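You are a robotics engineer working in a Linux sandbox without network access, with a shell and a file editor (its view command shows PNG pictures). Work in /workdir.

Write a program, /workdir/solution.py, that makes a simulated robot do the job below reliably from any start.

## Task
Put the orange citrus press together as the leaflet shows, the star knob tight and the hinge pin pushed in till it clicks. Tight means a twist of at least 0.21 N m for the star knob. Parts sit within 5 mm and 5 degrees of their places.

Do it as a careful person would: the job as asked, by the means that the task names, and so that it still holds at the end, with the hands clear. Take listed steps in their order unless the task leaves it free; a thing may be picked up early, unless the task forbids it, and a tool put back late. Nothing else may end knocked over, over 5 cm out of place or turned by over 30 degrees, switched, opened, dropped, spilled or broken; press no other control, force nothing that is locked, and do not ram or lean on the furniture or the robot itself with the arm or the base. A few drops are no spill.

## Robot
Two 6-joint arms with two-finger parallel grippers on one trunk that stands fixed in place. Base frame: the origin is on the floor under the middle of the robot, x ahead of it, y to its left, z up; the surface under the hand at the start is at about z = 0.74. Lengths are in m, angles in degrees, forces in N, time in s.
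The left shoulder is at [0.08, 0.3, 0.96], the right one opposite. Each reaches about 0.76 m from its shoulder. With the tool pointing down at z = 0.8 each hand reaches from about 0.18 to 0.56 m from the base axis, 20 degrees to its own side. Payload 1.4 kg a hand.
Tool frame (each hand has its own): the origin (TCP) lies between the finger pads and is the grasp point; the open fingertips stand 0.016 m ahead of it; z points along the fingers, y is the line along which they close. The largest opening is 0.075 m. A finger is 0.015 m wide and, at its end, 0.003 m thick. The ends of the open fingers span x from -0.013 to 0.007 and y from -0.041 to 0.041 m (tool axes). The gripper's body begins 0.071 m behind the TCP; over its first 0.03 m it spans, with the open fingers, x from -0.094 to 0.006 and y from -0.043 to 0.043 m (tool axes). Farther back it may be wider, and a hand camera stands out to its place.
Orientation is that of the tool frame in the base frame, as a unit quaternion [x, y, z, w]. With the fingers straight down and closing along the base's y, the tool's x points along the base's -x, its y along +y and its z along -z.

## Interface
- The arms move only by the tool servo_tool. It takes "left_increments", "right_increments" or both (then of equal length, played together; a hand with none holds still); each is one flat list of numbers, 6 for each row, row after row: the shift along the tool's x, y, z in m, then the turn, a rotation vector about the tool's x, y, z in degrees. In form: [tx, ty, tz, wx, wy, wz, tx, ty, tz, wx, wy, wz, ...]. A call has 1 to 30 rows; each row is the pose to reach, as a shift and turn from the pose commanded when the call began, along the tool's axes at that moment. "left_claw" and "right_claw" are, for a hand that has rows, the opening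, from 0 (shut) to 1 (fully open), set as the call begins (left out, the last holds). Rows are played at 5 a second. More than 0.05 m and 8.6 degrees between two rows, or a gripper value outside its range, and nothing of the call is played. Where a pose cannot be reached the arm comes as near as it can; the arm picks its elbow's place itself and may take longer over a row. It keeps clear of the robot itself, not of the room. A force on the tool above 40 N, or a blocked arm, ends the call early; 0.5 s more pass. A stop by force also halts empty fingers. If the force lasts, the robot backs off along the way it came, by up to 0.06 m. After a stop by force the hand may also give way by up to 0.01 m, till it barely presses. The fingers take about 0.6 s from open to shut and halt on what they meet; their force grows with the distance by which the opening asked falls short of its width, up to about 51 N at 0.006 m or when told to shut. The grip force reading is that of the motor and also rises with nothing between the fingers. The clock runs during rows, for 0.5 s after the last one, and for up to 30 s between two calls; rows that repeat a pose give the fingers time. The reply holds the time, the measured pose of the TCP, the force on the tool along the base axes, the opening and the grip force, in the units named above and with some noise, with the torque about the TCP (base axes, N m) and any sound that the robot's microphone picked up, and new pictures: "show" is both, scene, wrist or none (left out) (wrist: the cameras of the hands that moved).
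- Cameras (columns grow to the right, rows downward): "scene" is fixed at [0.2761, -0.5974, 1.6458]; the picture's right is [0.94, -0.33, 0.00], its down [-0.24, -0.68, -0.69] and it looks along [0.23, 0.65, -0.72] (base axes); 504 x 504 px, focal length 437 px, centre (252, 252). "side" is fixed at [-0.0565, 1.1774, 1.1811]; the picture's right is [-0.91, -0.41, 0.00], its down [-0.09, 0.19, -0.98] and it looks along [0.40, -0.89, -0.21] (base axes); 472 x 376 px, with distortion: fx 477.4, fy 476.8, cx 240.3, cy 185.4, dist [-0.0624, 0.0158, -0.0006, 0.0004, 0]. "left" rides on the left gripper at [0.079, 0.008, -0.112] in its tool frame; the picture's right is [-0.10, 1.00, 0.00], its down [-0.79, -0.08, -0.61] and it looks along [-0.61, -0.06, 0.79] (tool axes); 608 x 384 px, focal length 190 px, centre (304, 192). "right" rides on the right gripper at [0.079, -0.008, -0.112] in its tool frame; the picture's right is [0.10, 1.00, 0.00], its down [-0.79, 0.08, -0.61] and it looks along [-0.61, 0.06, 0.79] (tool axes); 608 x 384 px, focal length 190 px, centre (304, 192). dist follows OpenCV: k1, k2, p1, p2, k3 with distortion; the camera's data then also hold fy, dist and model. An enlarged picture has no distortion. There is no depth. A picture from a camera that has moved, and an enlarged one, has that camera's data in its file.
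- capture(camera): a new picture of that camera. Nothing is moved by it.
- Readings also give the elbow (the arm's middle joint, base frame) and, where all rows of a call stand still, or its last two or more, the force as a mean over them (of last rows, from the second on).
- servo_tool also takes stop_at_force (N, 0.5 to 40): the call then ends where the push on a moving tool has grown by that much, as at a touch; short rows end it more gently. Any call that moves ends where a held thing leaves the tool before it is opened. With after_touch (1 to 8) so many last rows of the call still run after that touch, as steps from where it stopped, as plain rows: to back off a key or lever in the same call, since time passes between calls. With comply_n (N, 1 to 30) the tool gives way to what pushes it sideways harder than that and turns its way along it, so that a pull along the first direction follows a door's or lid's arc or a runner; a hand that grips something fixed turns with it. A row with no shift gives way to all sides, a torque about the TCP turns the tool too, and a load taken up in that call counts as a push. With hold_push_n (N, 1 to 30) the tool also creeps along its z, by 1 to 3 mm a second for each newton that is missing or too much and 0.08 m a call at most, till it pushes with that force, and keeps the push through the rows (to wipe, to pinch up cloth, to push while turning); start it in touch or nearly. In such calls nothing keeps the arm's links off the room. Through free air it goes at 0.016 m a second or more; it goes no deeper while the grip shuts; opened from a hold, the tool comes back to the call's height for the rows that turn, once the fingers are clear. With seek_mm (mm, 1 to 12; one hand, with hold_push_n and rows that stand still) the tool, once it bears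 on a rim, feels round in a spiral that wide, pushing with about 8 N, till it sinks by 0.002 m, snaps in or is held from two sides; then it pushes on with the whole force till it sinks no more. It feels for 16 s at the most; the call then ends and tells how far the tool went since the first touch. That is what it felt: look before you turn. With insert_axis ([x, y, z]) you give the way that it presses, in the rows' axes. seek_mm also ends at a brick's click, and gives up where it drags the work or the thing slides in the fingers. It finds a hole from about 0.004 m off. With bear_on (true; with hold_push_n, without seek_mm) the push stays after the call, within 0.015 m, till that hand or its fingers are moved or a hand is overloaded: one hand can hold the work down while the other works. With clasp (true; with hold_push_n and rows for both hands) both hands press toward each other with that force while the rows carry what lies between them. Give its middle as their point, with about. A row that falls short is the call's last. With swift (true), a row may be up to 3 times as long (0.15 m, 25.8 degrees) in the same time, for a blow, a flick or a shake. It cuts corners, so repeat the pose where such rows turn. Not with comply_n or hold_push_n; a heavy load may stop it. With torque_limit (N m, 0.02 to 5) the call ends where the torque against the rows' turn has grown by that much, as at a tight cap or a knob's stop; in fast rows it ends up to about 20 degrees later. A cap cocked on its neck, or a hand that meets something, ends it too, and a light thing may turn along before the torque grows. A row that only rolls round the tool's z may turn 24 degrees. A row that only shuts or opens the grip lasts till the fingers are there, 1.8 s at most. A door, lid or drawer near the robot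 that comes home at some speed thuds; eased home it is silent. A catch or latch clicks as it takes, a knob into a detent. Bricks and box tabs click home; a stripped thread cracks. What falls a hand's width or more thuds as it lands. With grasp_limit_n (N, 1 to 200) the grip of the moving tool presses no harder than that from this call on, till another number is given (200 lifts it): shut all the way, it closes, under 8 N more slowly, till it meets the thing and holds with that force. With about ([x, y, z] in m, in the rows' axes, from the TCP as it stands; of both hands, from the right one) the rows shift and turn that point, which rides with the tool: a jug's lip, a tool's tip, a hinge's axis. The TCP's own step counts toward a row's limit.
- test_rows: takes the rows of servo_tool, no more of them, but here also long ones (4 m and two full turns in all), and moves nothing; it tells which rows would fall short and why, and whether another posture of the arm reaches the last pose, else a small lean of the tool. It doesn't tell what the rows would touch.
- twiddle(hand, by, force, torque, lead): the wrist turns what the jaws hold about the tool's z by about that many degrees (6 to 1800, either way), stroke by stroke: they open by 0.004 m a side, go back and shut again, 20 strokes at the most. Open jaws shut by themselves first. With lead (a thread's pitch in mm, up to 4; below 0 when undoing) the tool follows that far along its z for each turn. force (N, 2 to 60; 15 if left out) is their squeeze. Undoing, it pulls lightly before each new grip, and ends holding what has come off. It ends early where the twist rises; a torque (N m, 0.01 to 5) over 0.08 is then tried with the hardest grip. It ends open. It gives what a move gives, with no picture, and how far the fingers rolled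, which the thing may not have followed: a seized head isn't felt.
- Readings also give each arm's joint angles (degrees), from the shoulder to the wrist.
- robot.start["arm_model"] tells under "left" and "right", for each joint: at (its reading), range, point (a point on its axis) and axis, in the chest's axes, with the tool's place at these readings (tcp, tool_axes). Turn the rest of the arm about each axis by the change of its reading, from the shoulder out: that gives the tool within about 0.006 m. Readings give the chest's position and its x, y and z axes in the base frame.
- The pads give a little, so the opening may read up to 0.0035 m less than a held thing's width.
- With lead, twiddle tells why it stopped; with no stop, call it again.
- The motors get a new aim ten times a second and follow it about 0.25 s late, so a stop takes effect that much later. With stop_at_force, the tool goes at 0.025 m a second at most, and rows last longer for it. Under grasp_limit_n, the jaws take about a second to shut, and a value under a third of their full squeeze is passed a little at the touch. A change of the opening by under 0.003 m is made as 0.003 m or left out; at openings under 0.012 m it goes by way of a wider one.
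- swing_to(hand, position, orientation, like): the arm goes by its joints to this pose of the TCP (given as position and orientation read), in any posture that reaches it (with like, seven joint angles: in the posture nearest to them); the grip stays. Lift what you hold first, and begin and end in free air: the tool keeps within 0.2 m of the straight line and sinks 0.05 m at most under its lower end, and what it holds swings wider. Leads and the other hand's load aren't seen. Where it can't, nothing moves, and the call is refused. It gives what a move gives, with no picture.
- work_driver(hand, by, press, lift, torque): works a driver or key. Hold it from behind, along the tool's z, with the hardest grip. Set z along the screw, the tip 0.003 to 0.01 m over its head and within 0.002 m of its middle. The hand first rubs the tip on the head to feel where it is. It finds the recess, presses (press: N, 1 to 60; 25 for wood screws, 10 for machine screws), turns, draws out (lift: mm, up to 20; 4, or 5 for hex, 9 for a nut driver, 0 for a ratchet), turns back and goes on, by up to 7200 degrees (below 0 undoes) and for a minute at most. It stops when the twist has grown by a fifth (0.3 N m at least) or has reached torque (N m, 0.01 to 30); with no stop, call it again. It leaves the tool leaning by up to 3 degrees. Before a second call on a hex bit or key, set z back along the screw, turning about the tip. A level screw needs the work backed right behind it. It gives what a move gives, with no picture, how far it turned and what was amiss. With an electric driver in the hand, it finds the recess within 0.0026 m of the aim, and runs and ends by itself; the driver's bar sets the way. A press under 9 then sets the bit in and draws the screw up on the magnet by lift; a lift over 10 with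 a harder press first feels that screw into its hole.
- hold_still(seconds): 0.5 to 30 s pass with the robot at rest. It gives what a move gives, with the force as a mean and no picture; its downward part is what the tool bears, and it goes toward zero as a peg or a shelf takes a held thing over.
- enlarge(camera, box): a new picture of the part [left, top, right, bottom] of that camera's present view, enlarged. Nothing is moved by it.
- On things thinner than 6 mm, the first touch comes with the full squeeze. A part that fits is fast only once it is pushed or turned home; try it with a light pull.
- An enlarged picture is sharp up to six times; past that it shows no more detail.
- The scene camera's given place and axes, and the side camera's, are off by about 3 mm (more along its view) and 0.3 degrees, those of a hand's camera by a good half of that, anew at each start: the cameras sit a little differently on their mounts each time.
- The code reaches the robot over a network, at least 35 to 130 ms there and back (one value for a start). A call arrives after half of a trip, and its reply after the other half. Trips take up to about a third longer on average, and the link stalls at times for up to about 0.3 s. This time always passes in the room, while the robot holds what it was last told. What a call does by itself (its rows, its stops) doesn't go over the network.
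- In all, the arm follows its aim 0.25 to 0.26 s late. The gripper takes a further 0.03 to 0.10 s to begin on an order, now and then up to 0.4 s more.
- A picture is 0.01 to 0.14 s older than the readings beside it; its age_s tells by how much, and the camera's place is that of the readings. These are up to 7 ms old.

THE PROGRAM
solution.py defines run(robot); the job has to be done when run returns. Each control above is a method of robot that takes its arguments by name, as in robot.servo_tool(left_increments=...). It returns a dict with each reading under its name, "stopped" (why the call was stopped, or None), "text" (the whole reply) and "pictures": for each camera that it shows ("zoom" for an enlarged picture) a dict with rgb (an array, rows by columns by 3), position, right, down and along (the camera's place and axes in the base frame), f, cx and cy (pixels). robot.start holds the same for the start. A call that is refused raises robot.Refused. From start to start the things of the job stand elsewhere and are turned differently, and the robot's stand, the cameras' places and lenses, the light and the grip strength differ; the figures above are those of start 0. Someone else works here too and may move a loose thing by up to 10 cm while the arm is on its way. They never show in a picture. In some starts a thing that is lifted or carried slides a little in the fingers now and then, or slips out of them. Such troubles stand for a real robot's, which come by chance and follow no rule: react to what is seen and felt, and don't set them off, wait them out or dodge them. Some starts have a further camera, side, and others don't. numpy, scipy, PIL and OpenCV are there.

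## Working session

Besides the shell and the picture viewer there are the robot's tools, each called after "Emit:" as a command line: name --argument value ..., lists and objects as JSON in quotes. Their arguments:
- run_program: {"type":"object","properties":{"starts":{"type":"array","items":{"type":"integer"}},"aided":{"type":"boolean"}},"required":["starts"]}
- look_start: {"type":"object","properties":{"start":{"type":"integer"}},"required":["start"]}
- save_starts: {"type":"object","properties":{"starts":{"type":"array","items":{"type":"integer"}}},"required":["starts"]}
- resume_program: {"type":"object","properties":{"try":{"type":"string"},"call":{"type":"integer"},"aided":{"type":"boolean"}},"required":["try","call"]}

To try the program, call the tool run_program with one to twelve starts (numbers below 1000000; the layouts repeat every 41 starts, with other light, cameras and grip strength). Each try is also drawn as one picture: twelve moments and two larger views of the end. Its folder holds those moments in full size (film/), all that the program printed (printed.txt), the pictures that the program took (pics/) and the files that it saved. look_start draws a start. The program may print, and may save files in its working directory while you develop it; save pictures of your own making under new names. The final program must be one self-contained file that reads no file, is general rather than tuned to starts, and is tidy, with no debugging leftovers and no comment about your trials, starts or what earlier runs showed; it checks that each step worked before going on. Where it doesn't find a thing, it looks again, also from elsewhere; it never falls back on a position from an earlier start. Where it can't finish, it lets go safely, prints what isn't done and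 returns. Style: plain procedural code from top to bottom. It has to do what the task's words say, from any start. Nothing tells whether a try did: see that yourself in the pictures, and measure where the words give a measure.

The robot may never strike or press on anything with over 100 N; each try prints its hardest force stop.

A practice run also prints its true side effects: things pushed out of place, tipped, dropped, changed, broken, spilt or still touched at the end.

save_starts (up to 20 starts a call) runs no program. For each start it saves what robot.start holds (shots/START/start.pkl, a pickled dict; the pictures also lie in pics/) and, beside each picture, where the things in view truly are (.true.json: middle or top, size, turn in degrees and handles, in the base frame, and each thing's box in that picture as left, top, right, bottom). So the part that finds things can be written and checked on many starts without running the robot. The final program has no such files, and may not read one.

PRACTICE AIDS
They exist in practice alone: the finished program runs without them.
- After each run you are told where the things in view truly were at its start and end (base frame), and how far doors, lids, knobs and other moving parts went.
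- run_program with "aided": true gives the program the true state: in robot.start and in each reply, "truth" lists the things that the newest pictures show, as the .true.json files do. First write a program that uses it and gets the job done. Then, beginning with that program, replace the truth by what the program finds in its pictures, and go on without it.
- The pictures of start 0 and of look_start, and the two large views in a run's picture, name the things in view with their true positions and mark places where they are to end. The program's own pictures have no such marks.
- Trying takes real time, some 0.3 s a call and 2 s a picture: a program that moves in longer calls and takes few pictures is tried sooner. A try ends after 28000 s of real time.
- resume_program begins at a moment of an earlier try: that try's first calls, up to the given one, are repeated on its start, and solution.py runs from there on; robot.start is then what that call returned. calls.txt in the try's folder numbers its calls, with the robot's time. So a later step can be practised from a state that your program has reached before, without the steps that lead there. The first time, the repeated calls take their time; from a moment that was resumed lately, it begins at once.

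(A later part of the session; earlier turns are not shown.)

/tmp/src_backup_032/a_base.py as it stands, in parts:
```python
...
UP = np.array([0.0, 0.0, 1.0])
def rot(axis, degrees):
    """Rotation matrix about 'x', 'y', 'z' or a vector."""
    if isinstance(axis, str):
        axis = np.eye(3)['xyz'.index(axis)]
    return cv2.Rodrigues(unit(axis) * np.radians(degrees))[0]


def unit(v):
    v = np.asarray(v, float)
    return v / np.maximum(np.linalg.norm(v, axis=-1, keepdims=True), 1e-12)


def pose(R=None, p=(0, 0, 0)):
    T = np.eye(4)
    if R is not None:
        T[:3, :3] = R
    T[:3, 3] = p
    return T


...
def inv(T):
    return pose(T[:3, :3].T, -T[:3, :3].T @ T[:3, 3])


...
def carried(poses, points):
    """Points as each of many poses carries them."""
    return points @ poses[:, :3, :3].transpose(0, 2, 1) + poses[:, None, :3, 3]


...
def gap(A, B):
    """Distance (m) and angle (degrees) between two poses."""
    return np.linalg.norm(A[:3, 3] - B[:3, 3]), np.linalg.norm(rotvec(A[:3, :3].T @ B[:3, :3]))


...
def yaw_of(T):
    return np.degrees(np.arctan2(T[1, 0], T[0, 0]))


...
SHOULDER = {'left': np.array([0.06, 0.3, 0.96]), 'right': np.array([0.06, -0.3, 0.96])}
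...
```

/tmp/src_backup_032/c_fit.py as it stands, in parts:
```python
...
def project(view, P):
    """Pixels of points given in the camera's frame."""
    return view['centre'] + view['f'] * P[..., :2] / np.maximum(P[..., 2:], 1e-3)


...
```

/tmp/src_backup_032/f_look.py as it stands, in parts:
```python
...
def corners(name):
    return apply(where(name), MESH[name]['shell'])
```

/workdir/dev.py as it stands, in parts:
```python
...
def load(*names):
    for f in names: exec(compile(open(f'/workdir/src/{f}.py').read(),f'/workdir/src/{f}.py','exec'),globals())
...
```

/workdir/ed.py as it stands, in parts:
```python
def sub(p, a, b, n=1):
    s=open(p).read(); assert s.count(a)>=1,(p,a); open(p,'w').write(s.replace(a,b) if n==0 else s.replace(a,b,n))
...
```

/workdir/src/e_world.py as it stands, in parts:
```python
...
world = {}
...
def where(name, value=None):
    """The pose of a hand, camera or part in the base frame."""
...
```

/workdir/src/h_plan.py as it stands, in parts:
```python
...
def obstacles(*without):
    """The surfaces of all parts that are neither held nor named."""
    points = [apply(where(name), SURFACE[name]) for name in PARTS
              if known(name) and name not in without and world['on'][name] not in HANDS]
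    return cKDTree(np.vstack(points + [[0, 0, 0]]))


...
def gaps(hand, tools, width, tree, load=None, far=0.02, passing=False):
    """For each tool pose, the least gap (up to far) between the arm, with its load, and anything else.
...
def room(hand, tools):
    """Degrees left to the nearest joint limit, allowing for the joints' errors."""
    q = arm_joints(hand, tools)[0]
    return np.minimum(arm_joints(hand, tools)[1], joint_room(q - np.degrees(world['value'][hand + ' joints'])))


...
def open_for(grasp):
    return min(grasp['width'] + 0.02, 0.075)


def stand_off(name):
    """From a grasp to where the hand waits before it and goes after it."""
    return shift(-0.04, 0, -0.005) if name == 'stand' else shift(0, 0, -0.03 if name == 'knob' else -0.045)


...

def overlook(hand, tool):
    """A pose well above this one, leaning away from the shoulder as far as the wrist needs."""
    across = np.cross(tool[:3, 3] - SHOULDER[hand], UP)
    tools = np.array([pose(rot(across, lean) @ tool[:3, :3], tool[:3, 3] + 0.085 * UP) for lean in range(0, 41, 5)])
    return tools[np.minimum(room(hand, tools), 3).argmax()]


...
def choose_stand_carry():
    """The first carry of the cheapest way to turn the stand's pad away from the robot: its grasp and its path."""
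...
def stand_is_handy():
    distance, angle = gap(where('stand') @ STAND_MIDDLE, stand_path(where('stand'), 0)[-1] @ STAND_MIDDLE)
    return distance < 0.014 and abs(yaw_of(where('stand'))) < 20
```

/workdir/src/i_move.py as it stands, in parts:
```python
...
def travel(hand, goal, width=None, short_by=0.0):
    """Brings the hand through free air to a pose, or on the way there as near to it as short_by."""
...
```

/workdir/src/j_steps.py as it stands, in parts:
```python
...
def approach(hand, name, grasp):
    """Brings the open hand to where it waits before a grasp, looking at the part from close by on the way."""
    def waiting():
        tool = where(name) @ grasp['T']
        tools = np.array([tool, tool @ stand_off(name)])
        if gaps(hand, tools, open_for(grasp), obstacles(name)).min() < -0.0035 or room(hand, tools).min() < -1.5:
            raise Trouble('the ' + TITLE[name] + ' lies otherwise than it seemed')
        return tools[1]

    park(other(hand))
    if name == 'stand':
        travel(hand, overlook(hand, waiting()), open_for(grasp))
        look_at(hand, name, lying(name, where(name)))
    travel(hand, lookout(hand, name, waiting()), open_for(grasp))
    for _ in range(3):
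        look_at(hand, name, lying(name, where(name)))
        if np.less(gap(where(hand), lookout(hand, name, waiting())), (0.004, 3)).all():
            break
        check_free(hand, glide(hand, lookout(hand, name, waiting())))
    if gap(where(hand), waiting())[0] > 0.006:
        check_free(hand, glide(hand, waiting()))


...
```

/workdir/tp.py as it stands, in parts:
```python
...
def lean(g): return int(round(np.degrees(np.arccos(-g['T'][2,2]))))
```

```bash
cd /workdir; cat > tov.py <<'EOF'
from tp import *
import glob,time
def overlook2(hand, tool):
    out = unit((tool[:3, 3] - SHOULDER[hand]) * (1, 1, 0))
    tools = np.array([pose(rot(np.cross(out, UP), lean) @ tool[:3, :3], tool[:3, 3] + 0.085 * UP - back * out)
                      for back in np.arange(0, 0.13, 0.03) for lean in range(-20, 41, 5)])
    lens = world['lens'][hand]
    P = carried(np.linalg.inv(tools @ world['value'][hand + ' camera']), corners('stand'))
    uv = project(lens, P.reshape(-1,3)).reshape(len(tools),-1,2)
    seen = ((uv > 0) & (uv < lens['size']) & (P[..., 2:] > 0)).all(-1).mean(-1)
    free = (gaps(hand, tools, 0.06, obstacles(), passing=True) > 0.015) & (room(hand, tools) > 3)
    d=np.array([gap(T,tool) for T in tools])
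    score=np.minimum(seen,0.9)+ 2*free - d[:,0]*2 - d[:,1]/300
    k=score.argmax()
    return tools[k], seen[k], free[k], d[k]
for d in sorted(glob.glob('runs/03[123]_*')):
    try:
        f=open(d+'/steps.pkl','rb'); pickle.load(f); c,s=pickle.load(f)
    except Exception as e: continue
    world.clear(); world.update(s)
    if stand_is_handy(): continue
    g,path=choose_stand_carry()
    tool=where('stand')@g['T']@stand_off('stand')
    T,seen,free,dd=overlook2('left',tool)
    print(d[5:], 'lean',lean(g),'stand',where('stand')[:2,3].round(2),'yaw %.0f'%yaw_of(where('stand')),'seen %.2f'%seen,free,dd.round(2))
EOF
python3 tov.py; grep -n "def project" -A8 src/*.py | head -20; grep -n "def carried" -A4 src/a_base.py; grep -n "def inv" -A6 src/a_base.py
```

```text
031_start105 lean 10 stand [0.39 0.22] yaw -88 seen 1.00 True [0.08 0.  ]
031_start106 lean 10 stand [0.34 0.12] yaw 103 seen 0.93 True [0.12 5.  ]
031_start112 lean 0 stand [0.44 0.27] yaw -95 seen 1.00 True [0.08 5.  ]
031_start118 lean 20 stand [0.47 0.18] yaw 44 seen 1.00 True [0.1 0. ]
031_start42 lean 10 stand [0.37 0.19] yaw -7 seen 1.00 True [0.08 0.  ]
031_start49 lean 10 stand [0.39 0.29] yaw -1 seen 1.00 True [0.08 0.  ]
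031_start51 lean 30 stand [0.53 0.25] yaw -175 seen 0.91 True [ 0.12 15.  ]
031_start52 lean 10 stand [0.52 0.32] yaw -94 seen 1.00 True [ 0.08 10.  ]
031_start53 lean 0 stand [0.47 0.31] yaw -93 seen 1.00 True [0.09 5.  ]
031_start63 lean 30 stand [0.54 0.2 ] yaw 159 seen 0.90 True [ 0.15 10.  ]
031_start72 lean 10 stand [0.4  0.23] yaw 9 seen 1.00 True [0.09 0.  ]
031_start80 lean 30 stand [0.51 0.19] yaw 173 seen 0.91 True [ 0.12 15.  ]
032_start109 lean 30 stand [0.54 0.2 ] yaw 172 seen 0.92 True [ 0.15 10.  ]
032_start110 lean 20 stand [0.48 0.24] yaw -15 seen 0.98 True [0.09 0.  ]
032_start146 lean 10 stand [0.4  0.22] yaw -88 seen 1.00 True [0.09 0.  ]
032_start43 lean 10 stand [0.46 0.28] yaw -177 seen 0.97 True [0.12 0.  ]
032_start46 lean 10 stand [0.38 0.21] yaw 98 seen 1.00 True [0.08 0.  ]
032_start48 lean 10 stand [0.44 0.24] yaw -147 seen 0.92 True [0.12 0.  ]
032_start55 lean 10 stand [0.34 0.2 ] yaw 157 seen 0.94 True [0.1 5. ]
032_start57 lean 30 stand [0.53 0.24] yaw -161 seen 0.89 True [ 0.15 10.  ]
032_start75 lean 10 stand [0.46 0.25] yaw -149 seen 0.93 True [0.12 0.  ]
032_start76 lean 10 stand [0.42 0.17] yaw 172 seen 0.97 True [0.12 0.  ]
032_start78 lean 10 stand [0.4  0.16] yaw 2 seen 1.00 True [0.09 0.  ]
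032_start92 lean 30 stand [0.53 0.25] yaw -175 seen 0.91 True [ 0.12 15.  ]
033_start109 lean 30 stand [0.54 0.2 ] yaw 172 seen 0.92 True [ 0.15 10.  ]
033_start146 lean 10 stand [0.4  0.22] yaw -88 seen 1.00 True [0.09 0.  ]
033_start169 lean 10 stand [0.37 0.21] yaw 97 seen 1.00 True [0.09 0.  ]
033_start176 lean 0 stand [0.47 0.31] yaw -93 seen 1.00 True [0.09 5.  ]
033_start178 lean 10 stand [0.35 0.2 ] yaw 157 seen 0.94 True [0.1 5. ]
033_start187 lean 10 stand [0.4  0.22] yaw -88 seen 1.00 True [0.09 0.  ]
033_start195 lean 10 stand [0.41 0.23] yaw 9 seen 1.00 True [0.09 0.  ]
033_start198 lean 10 stand [0.45 0.25] yaw -149 seen 0.93 True [0.12 0.  ]
033_start199 lean 10 stand [0.43 0.18] yaw 172 seen 0.96 True [0.12 0.  ]
033_start228 lean 10 stand [0.4  0.21] yaw -88 seen 1.00 True [0.09 0.  ]
033_start240 lean 10 stand [0.42 0.18] yaw 171 seen 0.87 True [0.1 0. ]
033_start76 lean 10 stand [0.42 0.18] yaw 172 seen 0.96 True [0.12 0.  ]
src/c_fit.py:24:def project(view, P):
src/c_fit.py-25-    """Pixels of points given in the camera's frame."""
src/c_fit.py-26-    return view['centre'] + view['f'] * P[..., :2] / np.maximum(P[..., 2:], 1e-3)
src/c_fit.py-27-
src/c_fit.py-28-
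src/c_fit.py-29-def facing(bodies):
src/c_fit.py-30-    """The triangles of (mesh, pose in the camera's frame) pairs that face the camera, set up for rays."""
src/c_fit.py-31-    sides, planes, materials, owners = [], [], [], []
src/c_fit.py-32-    for k, (m, T) in enumerate(bodies):
53:def carried(poses, points):
54-    """Points as each of many poses carries them."""
55-    return points @ poses[:, :3, :3].transpose(0, 2, 1) + poses[:, None, :3, 3]
56-
57-
45:def inv(T):
46-    return pose(T[:3, :3].T, -T[:3, :3].T @ T[:3, 3])
47-
48-
49-def apply(T, points):
50-    return np.asarray(points, float) @ T[:3, :3].T + T[:3, 3]
51-
```

```bash
cd /workdir; cat > /tmp/e1.py <<'EOF'
from ed import sub
sub('src/h_plan.py','''def overlook(hand, tool):
    """A pose well above this one, leaning away from the shoulder as far as the wrist needs."""
    across = np.cross(tool[:3, 3] - SHOULDER[hand], UP)
    tools = np.array([pose(rot(across, lean) @ tool[:3, :3], tool[:3, 3] + 0.085 * UP) for lean in range(0, 41, 5)])
    return tools[np.minimum(room(hand, tools), 3).argmax()]
''','''def overlook(hand, name, tool):
    """A pose well above this one, and as like it as may be, from which the hand's camera takes in a part."""
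    out, lens = unit((tool[:3, 3] - SHOULDER[hand]) * (1, 1, 0)), world['lens'][hand]
    tools = np.array([pose(rot(np.cross(out, UP), lean) @ tool[:3, :3], tool[:3, 3] + 0.085 * UP - back * out)
                      for back in np.arange(0, 0.13, 0.03) for lean in range(-20, 41, 5)])
    uv = project(lens, carried(np.linalg.inv(tools @ world['value'][hand + ' camera']), corners(name)))
    seen = ((uv > 0) & (uv < lens['size'])).all(-1).mean(-1)
    free = (gaps(hand, tools, 0.06, obstacles(), passing=True) > 0.015) & (room(hand, tools) > 3)
    return tools[(np.minimum(seen, 0.9) + 2 * free - np.array([gap(T, tool) for T in tools]) @ (2, 0.003)).argmax()]
''')
sub('src/j_steps.py',"travel(hand, overlook(hand, waiting()), open_for(grasp))","travel(hand, overlook(hand, name, waiting()), open_for(grasp))")
EOF
PYTHONPATH=. python3 /tmp/e1.py; ./mk.sh y_debug.py; time python3 fake.py 10; tail -3 /tmp/fk/log.txt; grep -n TROUBLE /tmp/fk/log.txt; cat brief.sh
```

```text
2629 ../solution.py
   EXTRA heard snap
  #378 s l n23  off [0. 0. 0.] 0.0 F[0 0 0] tq0.95 w40.0 
END calls 378 sim 442s fast ['knob', 'lever', 'pin'] real 39s cpu 40s fitted ['ring', 'funnel', 'cone', 'head', 'knob', 'lever', 'pin']
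   EXTRA heard snap
  #378 s l n23  off [0. 0. 0.] 0.0 F[0 0 0] tq0.95 w40.0 
END calls 378 sim 442s fast ['knob', 'lever', 'pin'] real 39s cpu 40s fitted ['ring', 'funnel', 'cone', 'head', 'knob', 'lever', 'pin']
#!/bin/bash
# brief.sh RUNNO [starts]: troubles and ends
r=$1; shift
for d in $(if [ $# = 0 ]; then ls -d /workdir/runs/${r}_*; else for s in "$@"; do echo /workdir/runs/${r}_start$s; done; fi); do echo "== $(basename $d)"; grep -v '^  ' $d/log.txt | grep -v '^next_step\|^sits_right\|^line_up\|^lower\|^find(\|^bring\|^slide_in\|^leave\|^move_stand\|^recover\|^survey\|^start_thr' | sed 's/(left /(l /;s/(right /(r /;s/ \.//g;s/^feel_in.*/~/;s/^sway_in.*/s/;s/^take//;s/ w[0-9]*)/)/;s/^put_down.*#/v/;s/ lean/ /;s/TROUBLE the /!!/;s/ is not where it was/ lost/;s/^tighten.*#/tight/;s/) #/)/' | tr '\n' ' ' | cut -c1-1100; echo; done
real	0m39.370s
user	0m39.174s
sys	0m0.530s
```

Emit:
run_program --starts '[287,290,291,293,296,300,302,304,305,306,307,308]'

```text
start 287: the program ran to its end; ended at 795 s after 581 calls; force stops 0; side effects: none; picture: runs/034_start287/film.png
truly, at the start (base frame, m): citrus press stand middle [0.523, 0.338, 0.85], turned -175.0 degrees; ring arm middle [0.522, 0.082, 0.767], turned -82.0 degrees; juice funnel middle [0.667, -0.148, 0.774], turned 104.0 degrees; reamer cone middle [0.514, -0.128, 0.769], turned 106.0 degrees; fork head middle [0.419, 0.129, 0.767], turned -82.0 degrees; press lever middle [0.661, 0.129, 0.786], turned -91.0 degrees; star knob middle [0.338, 0.121, 0.751], turned 66.0 degrees; hinge pin middle [0.427, 0.041, 0.759], turned -82.0 degrees; drying tray middle [0.422, -0.39, 0.756], turned -90.0 degrees; dried pineapple packet middle [0.4, 0.455, 0.753], turned -82.0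 degrees; vent cap middle [0.52, -0.225, 0.75], turned -90.0 degrees; dryer lid middle [0.418, -0.66, 0.758], turned -90.0 degrees; filler cap middle [0.38, 0.54, 0.749], turned -90.0 degrees; candied ginger tin middle [0.51, 0.458, 0.753], turned -105.0 degrees; drying tray middle [0.617, -0.39, 0.756], turned -90.0 degrees; chard marker middle [0.465, 0.575, 0.775], turned -90.0 degrees
truly, at the end (base frame, m): citrus press stand middle [0.412, 0.288, 0.85], turned -1.0 degrees; ring arm middle [0.413, 0.288, 0.87], turned -1.0 degrees; juice funnel middle [0.439, 0.287, 0.857], turned 122.0 degrees; reamer cone middle [0.441, 0.288, 0.887], turned -137.0 degrees; fork head middle [0.367, 0.289, 0.93], turned -1.0 degrees; press lever middle [0.474, 0.286, 0.906], turned -1.0 degrees; star knob middle [0.354, 0.289, 0.959], turned -120.0 degrees; hinge pin middle [0.384, 0.281, 0.933], turned -2.0 degrees

start 290: the program ran to its end; ended at 1136 s after 714 calls; force stops 0; side effects: none; picture: runs/034_start290/film.png
truly, at the start (base frame, m): citrus press stand middle [0.462, 0.109, 0.85], turned 40.0 degrees; ring arm middle [0.495, -0.119, 0.767], turned -90.0 degrees; juice funnel middle [0.647, -0.316, 0.774], turned 83.0 degrees; reamer cone middle [0.464, -0.33, 0.769], turned -17.0 degrees; fork head middle [0.4, -0.057, 0.767], turned -90.0 degrees; press lever middle [0.61, -0.135, 0.786], turned -90.0 degrees; star knob middle [0.454, -0.236, 0.76], turned -32.0 degrees; hinge pin middle [0.395, -0.145, 0.759], turned -90.0 degrees; parts board middle [0.51, -0.19, 0.744], turned -90.0 degrees; dried pineapple packet middle [0.4, 0.255, 0.753], turned -82.0 degrees; vent cap middle [0.52, -0.425, 0.75], turned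 -90.0 degrees; filler cap middle [0.38, 0.34, 0.749], turned -90.0 degrees; candied ginger tin middle [0.51, 0.258, 0.753], turned -105.0 degrees; chard marker middle [0.465, 0.375, 0.775], turned -90.0 degrees; level float middle [0.375, 0.415, 0.781], turned -90.0 degrees; kale marker middle [0.515, 0.375, 0.775], turned -90.0 degrees
truly, at the end (base frame, m): citrus press stand middle [0.4, 0.11, 0.85], turned 1.0 degrees; ring arm middle [0.401, 0.11, 0.87], turned 1.0 degrees; juice funnel middle [0.427, 0.111, 0.857], turned 144.0 degrees; reamer cone middle [0.429, 0.111, 0.887], turned 90.0 degrees; fork head middle [0.355, 0.109, 0.93], turned 1.0 degrees; press lever middle [0.462, 0.11, 0.906], turned 1.0 degrees; star knob middle [0.342, 0.109, 0.959], turned -153.0 degrees; hinge pin middle [0.372, 0.101, 0.933], turned 1.0 degrees

start 291: the program ran to its end; ended at 940 s after 628 calls; force stops 0; side effects: none; picture: runs/034_start291/film.png
truly, at the start (base frame, m): citrus press stand middle [0.552, 0.111, 0.85], turned 21.0 degrees; ring arm middle [0.475, -0.119, 0.767], turned -89.0 degrees; juice funnel middle [0.624, -0.351, 0.774], turned -40.0 degrees; reamer cone middle [0.472, -0.325, 0.769], turned 85.0 degrees; fork head middle [0.38, -0.059, 0.767], turned -89.0 degrees; press lever middle [0.607, -0.126, 0.786], turned -100.0 degrees; star knob middle [0.367, -0.282, 0.76], turned -69.0 degrees; hinge pin middle [0.376, -0.147, 0.759], turned -89.0 degrees; parts board middle [0.491, -0.19, 0.744], turned -89.0 degrees; dried pineapple packet middle [0.4, 0.255, 0.753], turned -82.0 degrees; vent cap middle [0.52, -0.425, 0.75], turned -90.0 degrees; filler cap middle [0.38, 0.34, 0.749], turned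 -90.0 degrees; candied ginger tin middle [0.51, 0.258, 0.753], turned -105.0 degrees; chard marker middle [0.465, 0.375, 0.775], turned -90.0 degrees; level float middle [0.375, 0.415, 0.781], turned -90.0 degrees; drying tray middle [0.422, -0.59, 0.756], turned -90.0 degrees
truly, at the end (base frame, m): citrus press stand middle [0.399, 0.113, 0.85], turned 1.0 degrees; ring arm middle [0.4, 0.113, 0.87], turned 1.0 degrees; juice funnel middle [0.425, 0.114, 0.857], turned 20.0 degrees; reamer cone middle [0.427, 0.116, 0.887], turned -150.0 degrees; fork head middle [0.353, 0.112, 0.93], turned 1.0 degrees; press lever middle [0.46, 0.113, 0.906], turned 1.0 degrees; star knob middle [0.341, 0.112, 0.959], turned -31.0 degrees; hinge pin middle [0.371, 0.105, 0.933], turned 1.0 degrees

start 293: the program ran to its end; ended at 712 s after 500 calls; force stops 0; side effects: none; picture: runs/034_start293/film.png
truly, at the start (base frame, m): citrus press stand middle [0.455, 0.22, 0.85], turned -174.0 degrees; ring arm middle [0.433, 0.025, 0.767], turned -91.0 degrees; juice funnel middle [0.57, -0.179, 0.774], turned 178.0 degrees; reamer cone middle [0.446, -0.179, 0.769], turned -66.0 degrees; fork head middle [0.339, 0.088, 0.767], turned -91.0 degrees; press lever middle [0.548, 0.008, 0.786], turned -91.0 degrees; star knob middle [0.322, -0.136, 0.76], turned -107.0 degrees; hinge pin middle [0.333, 0.0, 0.759], turned -91.0 degrees; parts board middle [0.447, -0.047, 0.744], turned -91.0 degrees; dried pineapple packet middle [0.35, 0.405, 0.753], turned -82.0 degrees; vent cap middle [0.47, -0.275, 0.75], turned -90.0 degrees; candied ginger tin middle [0.46, 0.408, 0.753], turned -105.0 degrees; filler cap middle [0.33, 0.49, 0.749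], turned -90.0 degrees; berry bar middle [0.565, 0.4, 0.75], turned -96.0 degrees; chard marker middle [0.415, 0.525, 0.775], turned -90.0 degrees
truly, at the end (base frame, m): citrus press stand middle [0.358, 0.249, 0.85], turned 0.0 degrees; ring arm middle [0.359, 0.249, 0.87], turned 0.0 degrees; juice funnel middle [0.386, 0.25, 0.857], turned -140.0 degrees; reamer cone middle [0.388, 0.249, 0.887], turned -29.0 degrees; fork head middle [0.313, 0.248, 0.93], turned 0.0 degrees; press lever middle [0.42, 0.248, 0.906], turned 0.0 degrees; star knob middle [0.3, 0.248, 0.959], turned -66.0 degrees; hinge pin middle [0.331, 0.241, 0.933], turned 0.0 degrees

start 296: the program ran to its end; ended at 681 s after 443 calls; force stops 0; side effects: none; picture: runs/034_start296/film.png
truly, at the start (base frame, m): citrus press stand middle [0.321, 0.112, 0.85], turned 14.0 degrees; ring arm middle [0.326, -0.102, 0.767], turned -88.0 degrees; juice funnel middle [0.471, -0.318, 0.774], turned -170.0 degrees; reamer cone middle [0.279, -0.309, 0.769], turned 105.0 degrees; fork head middle [0.229, -0.044, 0.767], turned -88.0 degrees; press lever middle [0.441, -0.115, 0.786], turned -88.0 degrees; star knob middle [0.215, -0.219, 0.76], turned -112.0 degrees; hinge pin middle [0.227, -0.132, 0.759], turned -88.0 degrees; parts board middle [0.343, -0.173, 0.744], turned -88.0 degrees; vent cap middle [0.37, -0.425, 0.75], turned -90.0 degrees; dried pineapple packet middle [0.25, 0.255, 0.753], turned -82.0 degrees; candied ginger tin middle [0.36, 0.258, 0.753], turned -105.0 degrees; berry bar middle [0.465, 0.25, 0.75], turned -96.0 degrees; filler cap middle [0.23, 0.34, 0.749], turned -90.0 degrees; chard marker middle [0.315, 0.375, 0.775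], turned -90.0 degrees; lamp post middle [0.481, 0.348, 0.835], turned -90.0 degrees
truly, at the end (base frame, m): citrus press stand middle [0.321, 0.112, 0.85], turned 14.0 degrees; ring arm middle [0.322, 0.112, 0.87], turned 14.0 degrees; juice funnel middle [0.348, 0.118, 0.857], turned -94.0 degrees; reamer cone middle [0.349, 0.12, 0.887], turned 89.0 degrees; fork head middle [0.277, 0.101, 0.93], turned 14.0 degrees; press lever middle [0.381, 0.127, 0.906], turned 14.0 degrees; star knob middle [0.265, 0.098, 0.959], turned -42.0 degrees; hinge pin middle [0.296, 0.098, 0.933], turned 14.0 degrees; level float middle [0.225, 0.415, 0.781], turned -90.0 degrees; filler cap middle [0.23, 0.34, 0.749], turned -90.0 degrees; garden deck middle [0.245, 0.65, 0.751], turned -90.0 degrees; drying tray middle [0.272, -0.59, 0.756], turned -90.0 degrees; chard marker middle [0.315, 0.375, 0.775], turned -90.0 degrees; dried pineapple packet middle [0.25, 0.255, 0.753], turned -82.0 degrees

start 300: the program ran to its end; ended at 886 s after 576 calls; force stops 0; side effects: none; picture: runs/034_start300/film.png
truly, at the start (base frame, m): citrus press stand middle [0.47, 0.166, 0.85], turned -17.0 degrees; ring arm middle [0.426, -0.053, 0.767], turned -93.0 degrees; juice funnel middle [0.608, -0.286, 0.769], turned -167.0 degrees; reamer cone middle [0.461, -0.279, 0.769], turned 170.0 degrees; fork head middle [0.335, 0.013, 0.767], turned -93.0 degrees; press lever middle [0.588, -0.08, 0.786], turned -66.0 degrees; star knob middle [0.308, -0.271, 0.76], turned 115.0 degrees; hinge pin middle [0.325, -0.074, 0.759], turned -93.0 degrees; parts board middle [0.438, -0.125, 0.744], turned -93.0 degrees; dried pineapple packet middle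 [0.35, 0.305, 0.753], turned -82.0 degrees; candied ginger tin middle [0.46, 0.308, 0.753], turned -105.0 degrees; filler cap middle [0.33, 0.39, 0.749], turned -90.0 degrees; vent cap middle [0.47, -0.375, 0.75], turned -90.0 degrees; berry bar middle [0.565, 0.3, 0.75], turned -96.0 degrees; chard marker middle [0.415, 0.425, 0.775], turned -90.0 degrees; kale marker middle [0.465, 0.425, 0.775], turned -90.0 degrees
truly, at the end (base frame, m): citrus press stand middle [0.353, 0.175, 0.85], turned 0.0 degrees; ring arm middle [0.354, 0.176, 0.87], turned 0.0 degrees; juice funnel middle [0.38, 0.176, 0.857], turned -146.0 degrees; reamer cone middle [0.383, 0.176, 0.887], turned -60.0 degrees; fork head middle [0.308, 0.175, 0.93], turned 0.0 degrees; press lever middle [0.415, 0.176, 0.906], turned 0.0 degrees; star knob middle [0.295, 0.175, 0.959], turned 25.0 degrees; hinge pin middle [0.326, 0.168, 0.933], turned 0.0 degrees; level float middle [0.325, 0.465, 0.781], turned -90.0 degrees; filler cap middle [0.33, 0.39, 0.749], turned -90.0 degrees

start 302: the program ran to its end; ended at 684 s after 470 calls; force stops 0; side effects: none; picture: runs/034_start302/film.png
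truly, at the start (base frame, m): citrus press stand middle [0.457, 0.265, 0.85], turned -100.0 degrees; ring arm middle [0.395, 0.031, 0.767], turned -90.0 degrees; juice funnel middle [0.538, -0.246, 0.769], turned -132.0 degrees; reamer cone middle [0.38, -0.13, 0.769], turned -90.0 degrees; fork head middle [0.3, 0.093, 0.767], turned -90.0 degrees; press lever middle [0.549, 0.015, 0.786], turned -106.0 degrees; star knob middle [0.294, -0.129, 0.76], turned -111.0 degrees; hinge pin middle [0.295, 0.005, 0.759], turned -90.0 degrees; parts board middle [0.41, -0.04, 0.744], turned -90.0 degrees; dried pineapple packet middle [0.3, 0.405, 0.753], turned -82.0 degrees; vent cap middle [0.42, -0.275, 0.75], turned -90.0 degrees; candied ginger tin middle [0.41, 0.408, 0.753], turned -105.0 degrees; filler cap middle [0.28, 0.49, 0.749], turned -90.0 degrees; berry bar middle [0.515, 0.4, 0.75], turned -96.0 degrees; chard marker middle [0.365, 0.525, 0.775], turned -90.0 degrees; drying tray middle [0.322, -0.44, 0.756], turned -90.0 degrees
truly, at the end (base frame, m): citrus press stand middle [0.358, 0.267, 0.85], turned -1.0 degrees; ring arm middle [0.359, 0.267, 0.87], turned -1.0 degrees; juice funnel middle [0.385, 0.265, 0.857], turned -80.0 degrees; reamer cone middle [0.387, 0.265, 0.887], turned -62.0 degrees; fork head middle [0.312, 0.267, 0.93], turned -1.0 degrees; press lever middle [0.42, 0.265, 0.906], turned -1.0 degrees; star knob middle [0.3, 0.268, 0.959], turned -70.0 degrees; hinge pin middle [0.33, 0.259, 0.933], turned -1.0 degrees; filler cap middle [0.28, 0.49, 0.749], turned -90.0 degrees; level float middle [0.275, 0.565, 0.781], turned -90.0 degrees; dried pineapple packet middle [0.3, 0.405, 0.753], turned -82.0 degrees; drying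 tray middle [0.322, -0.44, 0.756], turned -90.0 degrees

start 304: the program ran to its end; ended at 696 s after 513 calls; force stops 0; side effects: none; picture: runs/034_start304/film.png
truly, at the start (base frame, m): citrus press stand middle [0.442, 0.313, 0.85], turned 166.0 degrees; ring arm middle [0.358, 0.101, 0.767], turned -88.0 degrees; juice funnel middle [0.535, -0.177, 0.769], turned 39.0 degrees; reamer cone middle [0.295, -0.146, 0.769], turned 130.0 degrees; fork head middle [0.261, 0.159, 0.767], turned -88.0 degrees; press lever middle [0.479, 0.034, 0.786], turned -85.0 degrees; star knob middle [0.406, -0.059, 0.76], turned 176.0 degrees; hinge pin middle [0.259, 0.072, 0.759], turned -88.0 degrees; parts board middle [0.375, 0.031, 0.744], turned -88.0 degrees; dried pineapple packet middle [0.3, 0.455, 0.753], turned -82.0 degrees; vent cap middle [0.42, -0.225, 0.75], turned -90.0 degrees; candied ginger tin middle [0.41, 0.458, 0.753], turned -105.0 degrees; filler cap middle [0.28, 0.54, 0.749], turned -90.0 degrees; berry bar middle [0.515, 0.45, 0.75], turned -96.0 degrees; chard marker middle [0.365, 0.575, 0.775], turned -90.0 degrees; kale marker middle [0.415, 0.575, 0.775], turned -90.0 degrees
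truly, at the end (base frame, m): citrus press stand middle [0.349, 0.321, 0.85], turned 0.0 degrees; ring arm middle [0.349, 0.321, 0.87], turned 0.0 degrees; juice funnel middle [0.375, 0.322, 0.857], turned 135.0 degrees; reamer cone middle [0.377, 0.322, 0.887], turned 179.0 degrees; fork head middle [0.303, 0.321, 0.93], turned 0.0 degrees; press lever middle [0.41, 0.324, 0.906], turned 1.0 degrees; star knob middle [0.291, 0.321, 0.959], turned 65.0 degrees; hinge pin middle [0.321, 0.313, 0.933], turned 0.0 degrees; filler cap middle [0.28, 0.54, 0.749], turned -90.0 degrees; dried pineapple packet middle [0.3, 0.455, 0.753], turned -82.0 degrees; level float middle [0.275, 0.615, 0.781], turned -90.0 degrees

start 305: the program ran to its end; ended at 776 s after 516 calls; force stops 0; side effects: none; picture: runs/034_start305/film.png
truly, at the start (base frame, m): citrus press stand middle [0.455, 0.212, 0.85], turned 106.0 degrees; ring arm middle [0.427, -0.029, 0.767], turned -89.0 degrees; juice funnel middle [0.495, -0.232, 0.774], turned 108.0 degrees; reamer cone middle [0.356, -0.228, 0.769], turned -13.0 degrees; fork head middle [0.332, 0.031, 0.767], turned -89.0 degrees; press lever middle [0.543, -0.043, 0.786], turned -89.0 degrees; star knob middle [0.302, -0.123, 0.76], turned 103.0 degrees; hinge pin middle [0.328, -0.057, 0.759], turned -89.0 degrees; parts board middle [0.443, -0.1, 0.744], turned -89.0 degrees; dried pineapple packet middle [0.3, 0.355, 0.753], turned -82.0 degrees; candied ginger tin middle [0.41, 0.358, 0.753], turned -105.0 degrees; vent cap middle [0.42, -0.325, 0.75], turned -90.0 degrees; berry bar middle [0.515, 0.35, 0.75], turned -96.0 degrees; filler cap middle [0.28, 0.44, 0.749], turned -90.0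 degrees; chard marker middle [0.365, 0.475, 0.775], turned -90.0 degrees; lamp post middle [0.531, 0.448, 0.835], turned -90.0 degrees
truly, at the end (base frame, m): citrus press stand middle [0.347, 0.196, 0.85], turned -1.0 degrees; ring arm middle [0.348, 0.196, 0.87], turned -1.0 degrees; juice funnel middle [0.373, 0.195, 0.857], turned -170.0 degrees; reamer cone middle [0.374, 0.197, 0.887], turned 58.0 degrees; fork head middle [0.302, 0.197, 0.93], turned -1.0 degrees; press lever middle [0.409, 0.194, 0.906], turned -2.0 degrees; star knob middle [0.289, 0.197, 0.959], turned -18.0 degrees; hinge pin middle [0.319, 0.189, 0.933], turned -1.0 degrees; level float middle [0.275, 0.515, 0.781], turned -90.0 degrees; filler cap middle [0.28, 0.44, 0.749], turned -90.0 degrees; dried pineapple packet middle [0.3, 0.355, 0.753], turned -82.0 degrees

start 306: the program ran to its end; ended at 692 s after 477 calls; force stops 0; side effects: none; picture: runs/034_start306/film.png
truly, at the start (base frame, m): citrus press stand middle [0.424, 0.31, 0.85], turned 28.0 degrees; ring arm middle [0.431, 0.074, 0.767], turned -87.0 degrees; juice funnel middle [0.613, -0.19, 0.769], turned 13.0 degrees; reamer cone middle [0.364, -0.152, 0.769], turned -81.0 degrees; fork head middle [0.333, 0.131, 0.767], turned -87.0 degrees; press lever middle [0.547, 0.064, 0.786], turned -87.0 degrees; star knob middle [0.5, -0.159, 0.76], turned -106.0 degrees; hinge pin middle [0.333, 0.044, 0.759], turned -87.0 degrees; drying tray middle [0.372, -0.39, 0.756], turned -90.0 degrees; parts board middle [0.45, 0.004, 0.744], turned -87.0 degrees; dryer lid middle [0.368, -0.66, 0.758], turned -90.0 degrees; dried pineapple packet middle [0.35, 0.455, 0.753], turned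 -82.0 degrees; vent cap middle [0.47, -0.225, 0.75], turned -90.0 degrees; drying tray middle [0.567, -0.39, 0.756], turned -90.0 degrees; candied ginger tin middle [0.46, 0.458, 0.753], turned -105.0 degrees; filler cap middle [0.33, 0.54, 0.749], turned -90.0 degrees
truly, at the end (base frame, m): citrus press stand middle [0.349, 0.307, 0.85], turned 0.0 degrees; ring arm middle [0.35, 0.307, 0.87], turned 0.0 degrees; juice funnel middle [0.376, 0.306, 0.857], turned 67.0 degrees; reamer cone middle [0.376, 0.306, 0.887], turned -60.0 degrees; fork head middle [0.303, 0.307, 0.93], turned 0.0 degrees; press lever middle [0.41, 0.307, 0.906], turned 0.0 degrees; star knob middle [0.291, 0.307, 0.959], turned -174.0 degrees; hinge pin middle [0.321, 0.299, 0.933], turned -1.0 degrees

start 307: the program ran to its end; ended at 801 s after 521 calls; force stops 0; side effects: none; picture: runs/034_start307/film.png
truly, at the start (base frame, m): citrus press stand middle [0.467, 0.223, 0.85], turned -87.0 degrees; ring arm middle [0.502, -0.016, 0.767], turned -96.0 degrees; juice funnel middle [0.646, -0.202, 0.774], turned 170.0 degrees; reamer cone middle [0.454, -0.204, 0.769], turned 82.0 degrees; fork head middle [0.414, 0.055, 0.767], turned -96.0 degrees; press lever middle [0.651, 0.073, 0.786], turned 87.0 degrees; star knob middle [0.357, -0.182, 0.76], turned 87.0 degrees; hinge pin middle [0.4, -0.032, 0.759], turned -96.0 degrees; parts board middle [0.509, -0.089, 0.744], turned -96.0 degrees; dried pineapple packet middle [0.4, 0.355, 0.753], turned -82.0 degrees; vent cap middle [0.52, -0.325, 0.75], turned -90.0 degrees; candied ginger tin middle [0.51, 0.358, 0.753], turned -105.0 degrees; filler cap middle [0.38, 0.44, 0.749], turned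 -90.0 degrees; chard marker middle [0.465, 0.475, 0.775], turned -90.0 degrees; level float middle [0.375, 0.515, 0.781], turned -90.0 degrees; drying tray middle [0.422, -0.49, 0.756], turned -90.0 degrees
truly, at the end (base frame, m): citrus press stand middle [0.41, 0.218, 0.85], turned -1.0 degrees; ring arm middle [0.411, 0.218, 0.87], turned -1.0 degrees; juice funnel middle [0.438, 0.218, 0.857], turned -152.0 degrees; reamer cone middle [0.44, 0.218, 0.887], turned 118.0 degrees; fork head middle [0.365, 0.219, 0.93], turned -1.0 degrees; press lever middle [0.472, 0.215, 0.906], turned -2.0 degrees; star knob middle [0.352, 0.219, 0.959], turned -12.0 degrees; hinge pin middle [0.382, 0.211, 0.933], turned -1.0 degrees

start 308: the program ran to its end; ended at 739 s after 503 calls; force stops 0; side effects: none; picture: runs/034_start308/film.png
truly, at the start (base frame, m): citrus press stand middle [0.423, 0.186, 0.85], turned 3.0 degrees; ring arm middle [0.379, -0.034, 0.767], turned -88.0 degrees; juice funnel middle [0.576, -0.216, 0.769], turned 129.0 degrees; reamer cone middle [0.322, -0.219, 0.769], turned 19.0 degrees; fork head middle [0.281, 0.024, 0.767], turned -88.0 degrees; press lever middle [0.517, -0.035, 0.786], turned -112.0 degrees; star knob middle [0.26, -0.131, 0.76], turned -173.0 degrees; hinge pin middle [0.28, -0.064, 0.759], turned -88.0 degrees; parts board middle [0.396, -0.105, 0.744], turned -88.0 degrees; dried pineapple packet middle [0.3, 0.305, 0.753], turned -82.0 degrees; candied ginger tin middle [0.41, 0.308, 0.753], turned -105.0 degrees; filler cap middle [0.28, 0.39, 0.749], turned -90.0 degrees; chard marker middle [0.365, 0.425, 0.775], turned -90.0 degrees; berry bar middle [0.515, 0.3,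 0.75], turned -96.0 degrees; kale marker middle [0.415, 0.425, 0.775], turned -90.0 degrees; vent cap middle [0.42, -0.375, 0.75], turned -90.0 degrees
truly, at the end (base frame, m): citrus press stand middle [0.356, 0.186, 0.85], turned 2.0 degrees; ring arm middle [0.357, 0.186, 0.87], turned 2.0 degrees; juice funnel middle [0.383, 0.186, 0.857], turned 174.0 degrees; reamer cone middle [0.385, 0.186, 0.887], turned 62.0 degrees; fork head middle [0.311, 0.184, 0.93], turned 1.0 degrees; press lever middle [0.418, 0.186, 0.906], turned 1.0 degrees; star knob middle [0.298, 0.184, 0.959], turned -137.0 degrees; hinge pin middle [0.329, 0.177, 0.933], turned 2.0 degrees; level float middle [0.275, 0.465, 0.781], turned -90.0 degrees; filler cap middle [0.28, 0.39, 0.749], turned -90.0 degrees; drying tray middle [0.322, -0.54, 0.756], turned -90.0 degrees
```

```bash
cd /workdir; cp -r src /tmp/src_backup_034; mkdir -p backup; cp -r src backup/src_034; ./brief.sh 034; ls runs/034_start287 | head -20; cat runs/034_start287/printed.txt
```

```text
== 034_start287
(l stand 40)25 (l stand 0)71 (l ring 30)108 (r funnel 40)154 v166 (l funnel 20)175 ~ (l cone 40)215 (l head 10)245 v255 (l head 30)263 (l knob 0)301 s screw_down(left)324 tight404 (l lever 60)416 v425 (l lever 20)434 s (l pin 0)469 v477 (l pin 10)486 push_through(l pin)507 s push_through(l pin)533 click_pin()550 straighten_lever()569 END calls 581 sim 795s fast ['knob', 'lever', 'pin'] real 1695s cpu 111s fitted ['ring', 'funnel', 'cone', 'head', 'knob', 'lever', 'pin'] 

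== 034_start290
(l stand 20)26 (l ring 45)56 v68 (r ring 30)77 put_aside(r ring)89 v89 (r ring 30)97 !!ring arm has slid so far in the fingers that it cannot be fitted find_in_hand(r ring)113 put_aside(r ring)114 v114 (r ring 30)123 put_aside(r ring)131 v131 (r ring 30)140 put_aside(r ring)149 v149 (r ring 30)158 put_aside(r ring)166 v166 (r ring 15)175 v183 (r ring 30)192 (r funnel 40)235 ~ (r cone 40)280 (r head 0)307 v317 (l head 10)325 (r knob 70)358 !!star knob lost look_below(right)364 (r knob 0)366 v376 (l knob 0)384 s screw_down(left)416 tight498 (r lever 47)510 v521 (r lever 15)529 v540 (r lever 30)549 v557 (r lever 0)566 v576 (l lever 20)585 s s (r pin 0)630 v641 (l pin 0)649 push_through(l pin)675 click_pin()684 straighten_lever()702 END calls 714 sim 1136s fast ['knob', 'lever', 'pin'] real 2245s cpu 197s fitted ['ring', 'funnel', 'cone', 'head', 'knob', 'lever', 'pin'] 

== 034_start291
(l stand 30)26 (l ring 30)67 !!ring arm is not in the fingers as it was find_in_hand(l ring)93 give_up_holding(left)94 TROUBLE no hand can take the ring arm and bring it on (l ring 4)189 (r funnel 40)223 ~ ~ (r cone 40)284 (l head 0)313 (r knob 0)351 v363 (l knob 0)371 s screw_down(left)402 tight482 (r lever 45)494 v504 (l lever 20)512 s (r pin 0)552 v562 (l pin 0)570 push_through(l pin)597 click_pin()607 straighten_lever()625 END calls 628 sim 940s fast ['knob', 'lever', 'pin'] real 2024s cpu 211s fitted ['ring', 'funnel', 'cone', 'head', 'knob', 'lever', 'pin'] 

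== 034_start293
(l stand 30)19 (l stand 0)61 (l ring 4)103 !!ring arm is not in the fingers as it was look_below(left)115 (l ring 30)118 (r funnel 50)160 ~ (l cone 40)207 (l head 0)235 (l knob 0)264 s screw_down(left)290 tight372 (l lever 50)383 v393 (l lever 20)402 s (l pin 0)431 v441 (l pin 10)450 push_through(l pin)470 click_pin()479 straighten_lever()497 END calls 500 sim 712s fast ['knob', 'lever', 'pin'] real 1508s cpu 92s fitted ['ring', 'funnel', 'cone', 'head', 'knob', 'lever', 'pin'] 

== 034_start296
(l ring 4)23 (r funnel 30)61 ~ (r cone 25)104 (l head 0)144 (r knob 0)179 v192 (l knob 0)200 s screw_down(left)226 tight299 (r lever 15)309 v323 (l lever 20)332 s (r pin 0)367 v377 (l pin 0)385 push_through(l pin)413 click_pin()422 straighten_lever()440 END calls 443 sim 681s fast ['knob', 'lever', 'pin'] real 1377s cpu 92s fitted ['ring', 'funnel', 'cone', 'head', 'knob', 'lever', 'pin'] 

== 034_start300
(l stand 10)25 (l ring 30)59 (r funnel 65)104 ~ ~ (r cone 40)178 (r head 15)219 v229 (l head 20)237 (r knob 60)268 !!star knob lost look_below(right)274 (r knob 0)276 v284 (l knob 0)292 s screw_down(left)319 tight399 (l lever 50)411 v419 (l lever 20)427 !!left arm was stopped on its way look_below(left)440 (l lever 20)445 s (r pin 0)478 v489 (l pin 10)497 push_through(l pin)521 click_pin()534 straighten_lever()552 END calls 576 sim 886s fast ['knob', 'lever', 'pin'] real 1777s cpu 140s fitted ['ring', 'funnel', 'cone', 'head', 'knob', 'lever', 'pin'] 

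== 034_start302
(l stand 0)24 (l ring 4)72 (r funnel 55)106 ~ (l cone 25)157 (l head 10)184 (l knob 0)214 s screw_down(left)240 tight313 (r lever 45)324 v336 (l lever 20)345 s (r pin 0)383 v398 (l pin 0)407 push_through(l pin)432 click_pin()441 straighten_lever()458 END calls 470 sim 684s fast ['knob', 'lever', 'pin'] real 1411s cpu 96s fitted ['ring', 'funnel', 'cone', 'head', 'knob', 'lever', 'pin'] 

== 034_start304
(l stand 20)23 (l stand 0)69 (l ring 4)104 (r funnel 65)141 ~ (l cone 25)206 (l head 0)236 (l knob 0)264 s screw_down(left)291 tight362 tight376 (l lever 20)387 !!lever lost look_below(left)392 (l lever 10)397 s s (l pin 0)445 v453 (l pin 0)461 push_through(l pin)483 click_pin()492 straighten_lever()510 END calls 513 sim 696s fast ['knob', 'lever', 'pin'] real 1479s cpu 86s fitted ['ring', 'funnel', 'cone', 'head', 'knob', 'lever', 'pin'] 

== 034_start305
(l stand 20)20 (l ring 30)66 (r funnel 45)102 ~ (l cone 40)149 !!reamer cone lost look_below(left)156 (r cone 40)160 (l head 10)194 v209 (l head 30)218 (l knob 0)246 s screw_down(left)273 tight351 (r lever 45)363 v376 (l lever 20)385 s (r pin 0)422 v432 (l pin 10)441 push_through(l pin)465 click_pin()482 straighten_lever()498 END calls 516 sim 776s fast ['knob', 'lever', 'pin'] real 1541s cpu 101s fitted ['ring', 'funnel', 'cone', 'head', 'knob', 'lever', 'pin'] 

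== 034_start306
(l stand 10)20 (l ring 4)50 (r funnel 65)90 ~ (l cone 30)141 (l head 0)174 (r knob 0)205 v217 (l knob 0)226 s s s screw_down(left)283 tight359 (l lever 20)370 s (l pin 0)409 v419 (l pin 0)427 push_through(l pin)449 click_pin()458 straighten_lever()474 END calls 477 sim 692s fast ['knob', 'lever', 'pin'] real 1466s cpu 91s fitted ['ring', 'funnel', 'cone', 'head', 'knob', 'lever', 'pin'] 

== 034_start307
(l stand 10)26 (l ring 30)69 (r funnel 55)103 ~ (l cone 40)151 (r head 30)185 v197 (l head 10)206 (r knob 60)245 !!star knob lost look_below(right)251 (r knob 0)253 v265 (l knob 0)274 s screw_down(left)300 tight378 (l lever 45)389 v397 (l lever 20)405 s (l pin 0)435 v449 (l pin 10)458 push_through(l pin)485 click_pin()499 straighten_lever()518 END calls 521 sim 801s fast ['knob', 'lever', 'pin'] real 1661s cpu 123s fitted ['ring', 'funnel', 'cone', 'head', 'knob', 'lever', 'pin'] 

== 034_start308
(l stand 10)23 (l ring 30)53 (r funnel 65)91 ~ (l cone 35)165 (l head 0)201 (l knob 0)230 s screw_down(left)254 tight331 (r lever 30)341 v357 (l lever 20)366 !!lever is not in the fingers as it was look_below(left)381 (l lever 20)385 s (r pin 0)423 v436 (l pin 10)444 push_through(l pin)473 click_pin()483 straighten_lever()500 END calls 503 sim 738s fast ['knob', 'lever', 'pin'] real 1477s cpu 109s fitted ['ring', 'funnel', 'cone', 'head', 'knob', 'lever', 'pin'] 

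calls.txt
film
film.png
fits.pkl
log.txt
pics
printed.txt
solution.py
steps.pkl
v005.jpg
v006.jpg
v007.jpg
v008.jpg
v009.jpg
v010.jpg
v011.jpg
v012.jpg
v013.jpg
v014.jpg
v015.jpg
```

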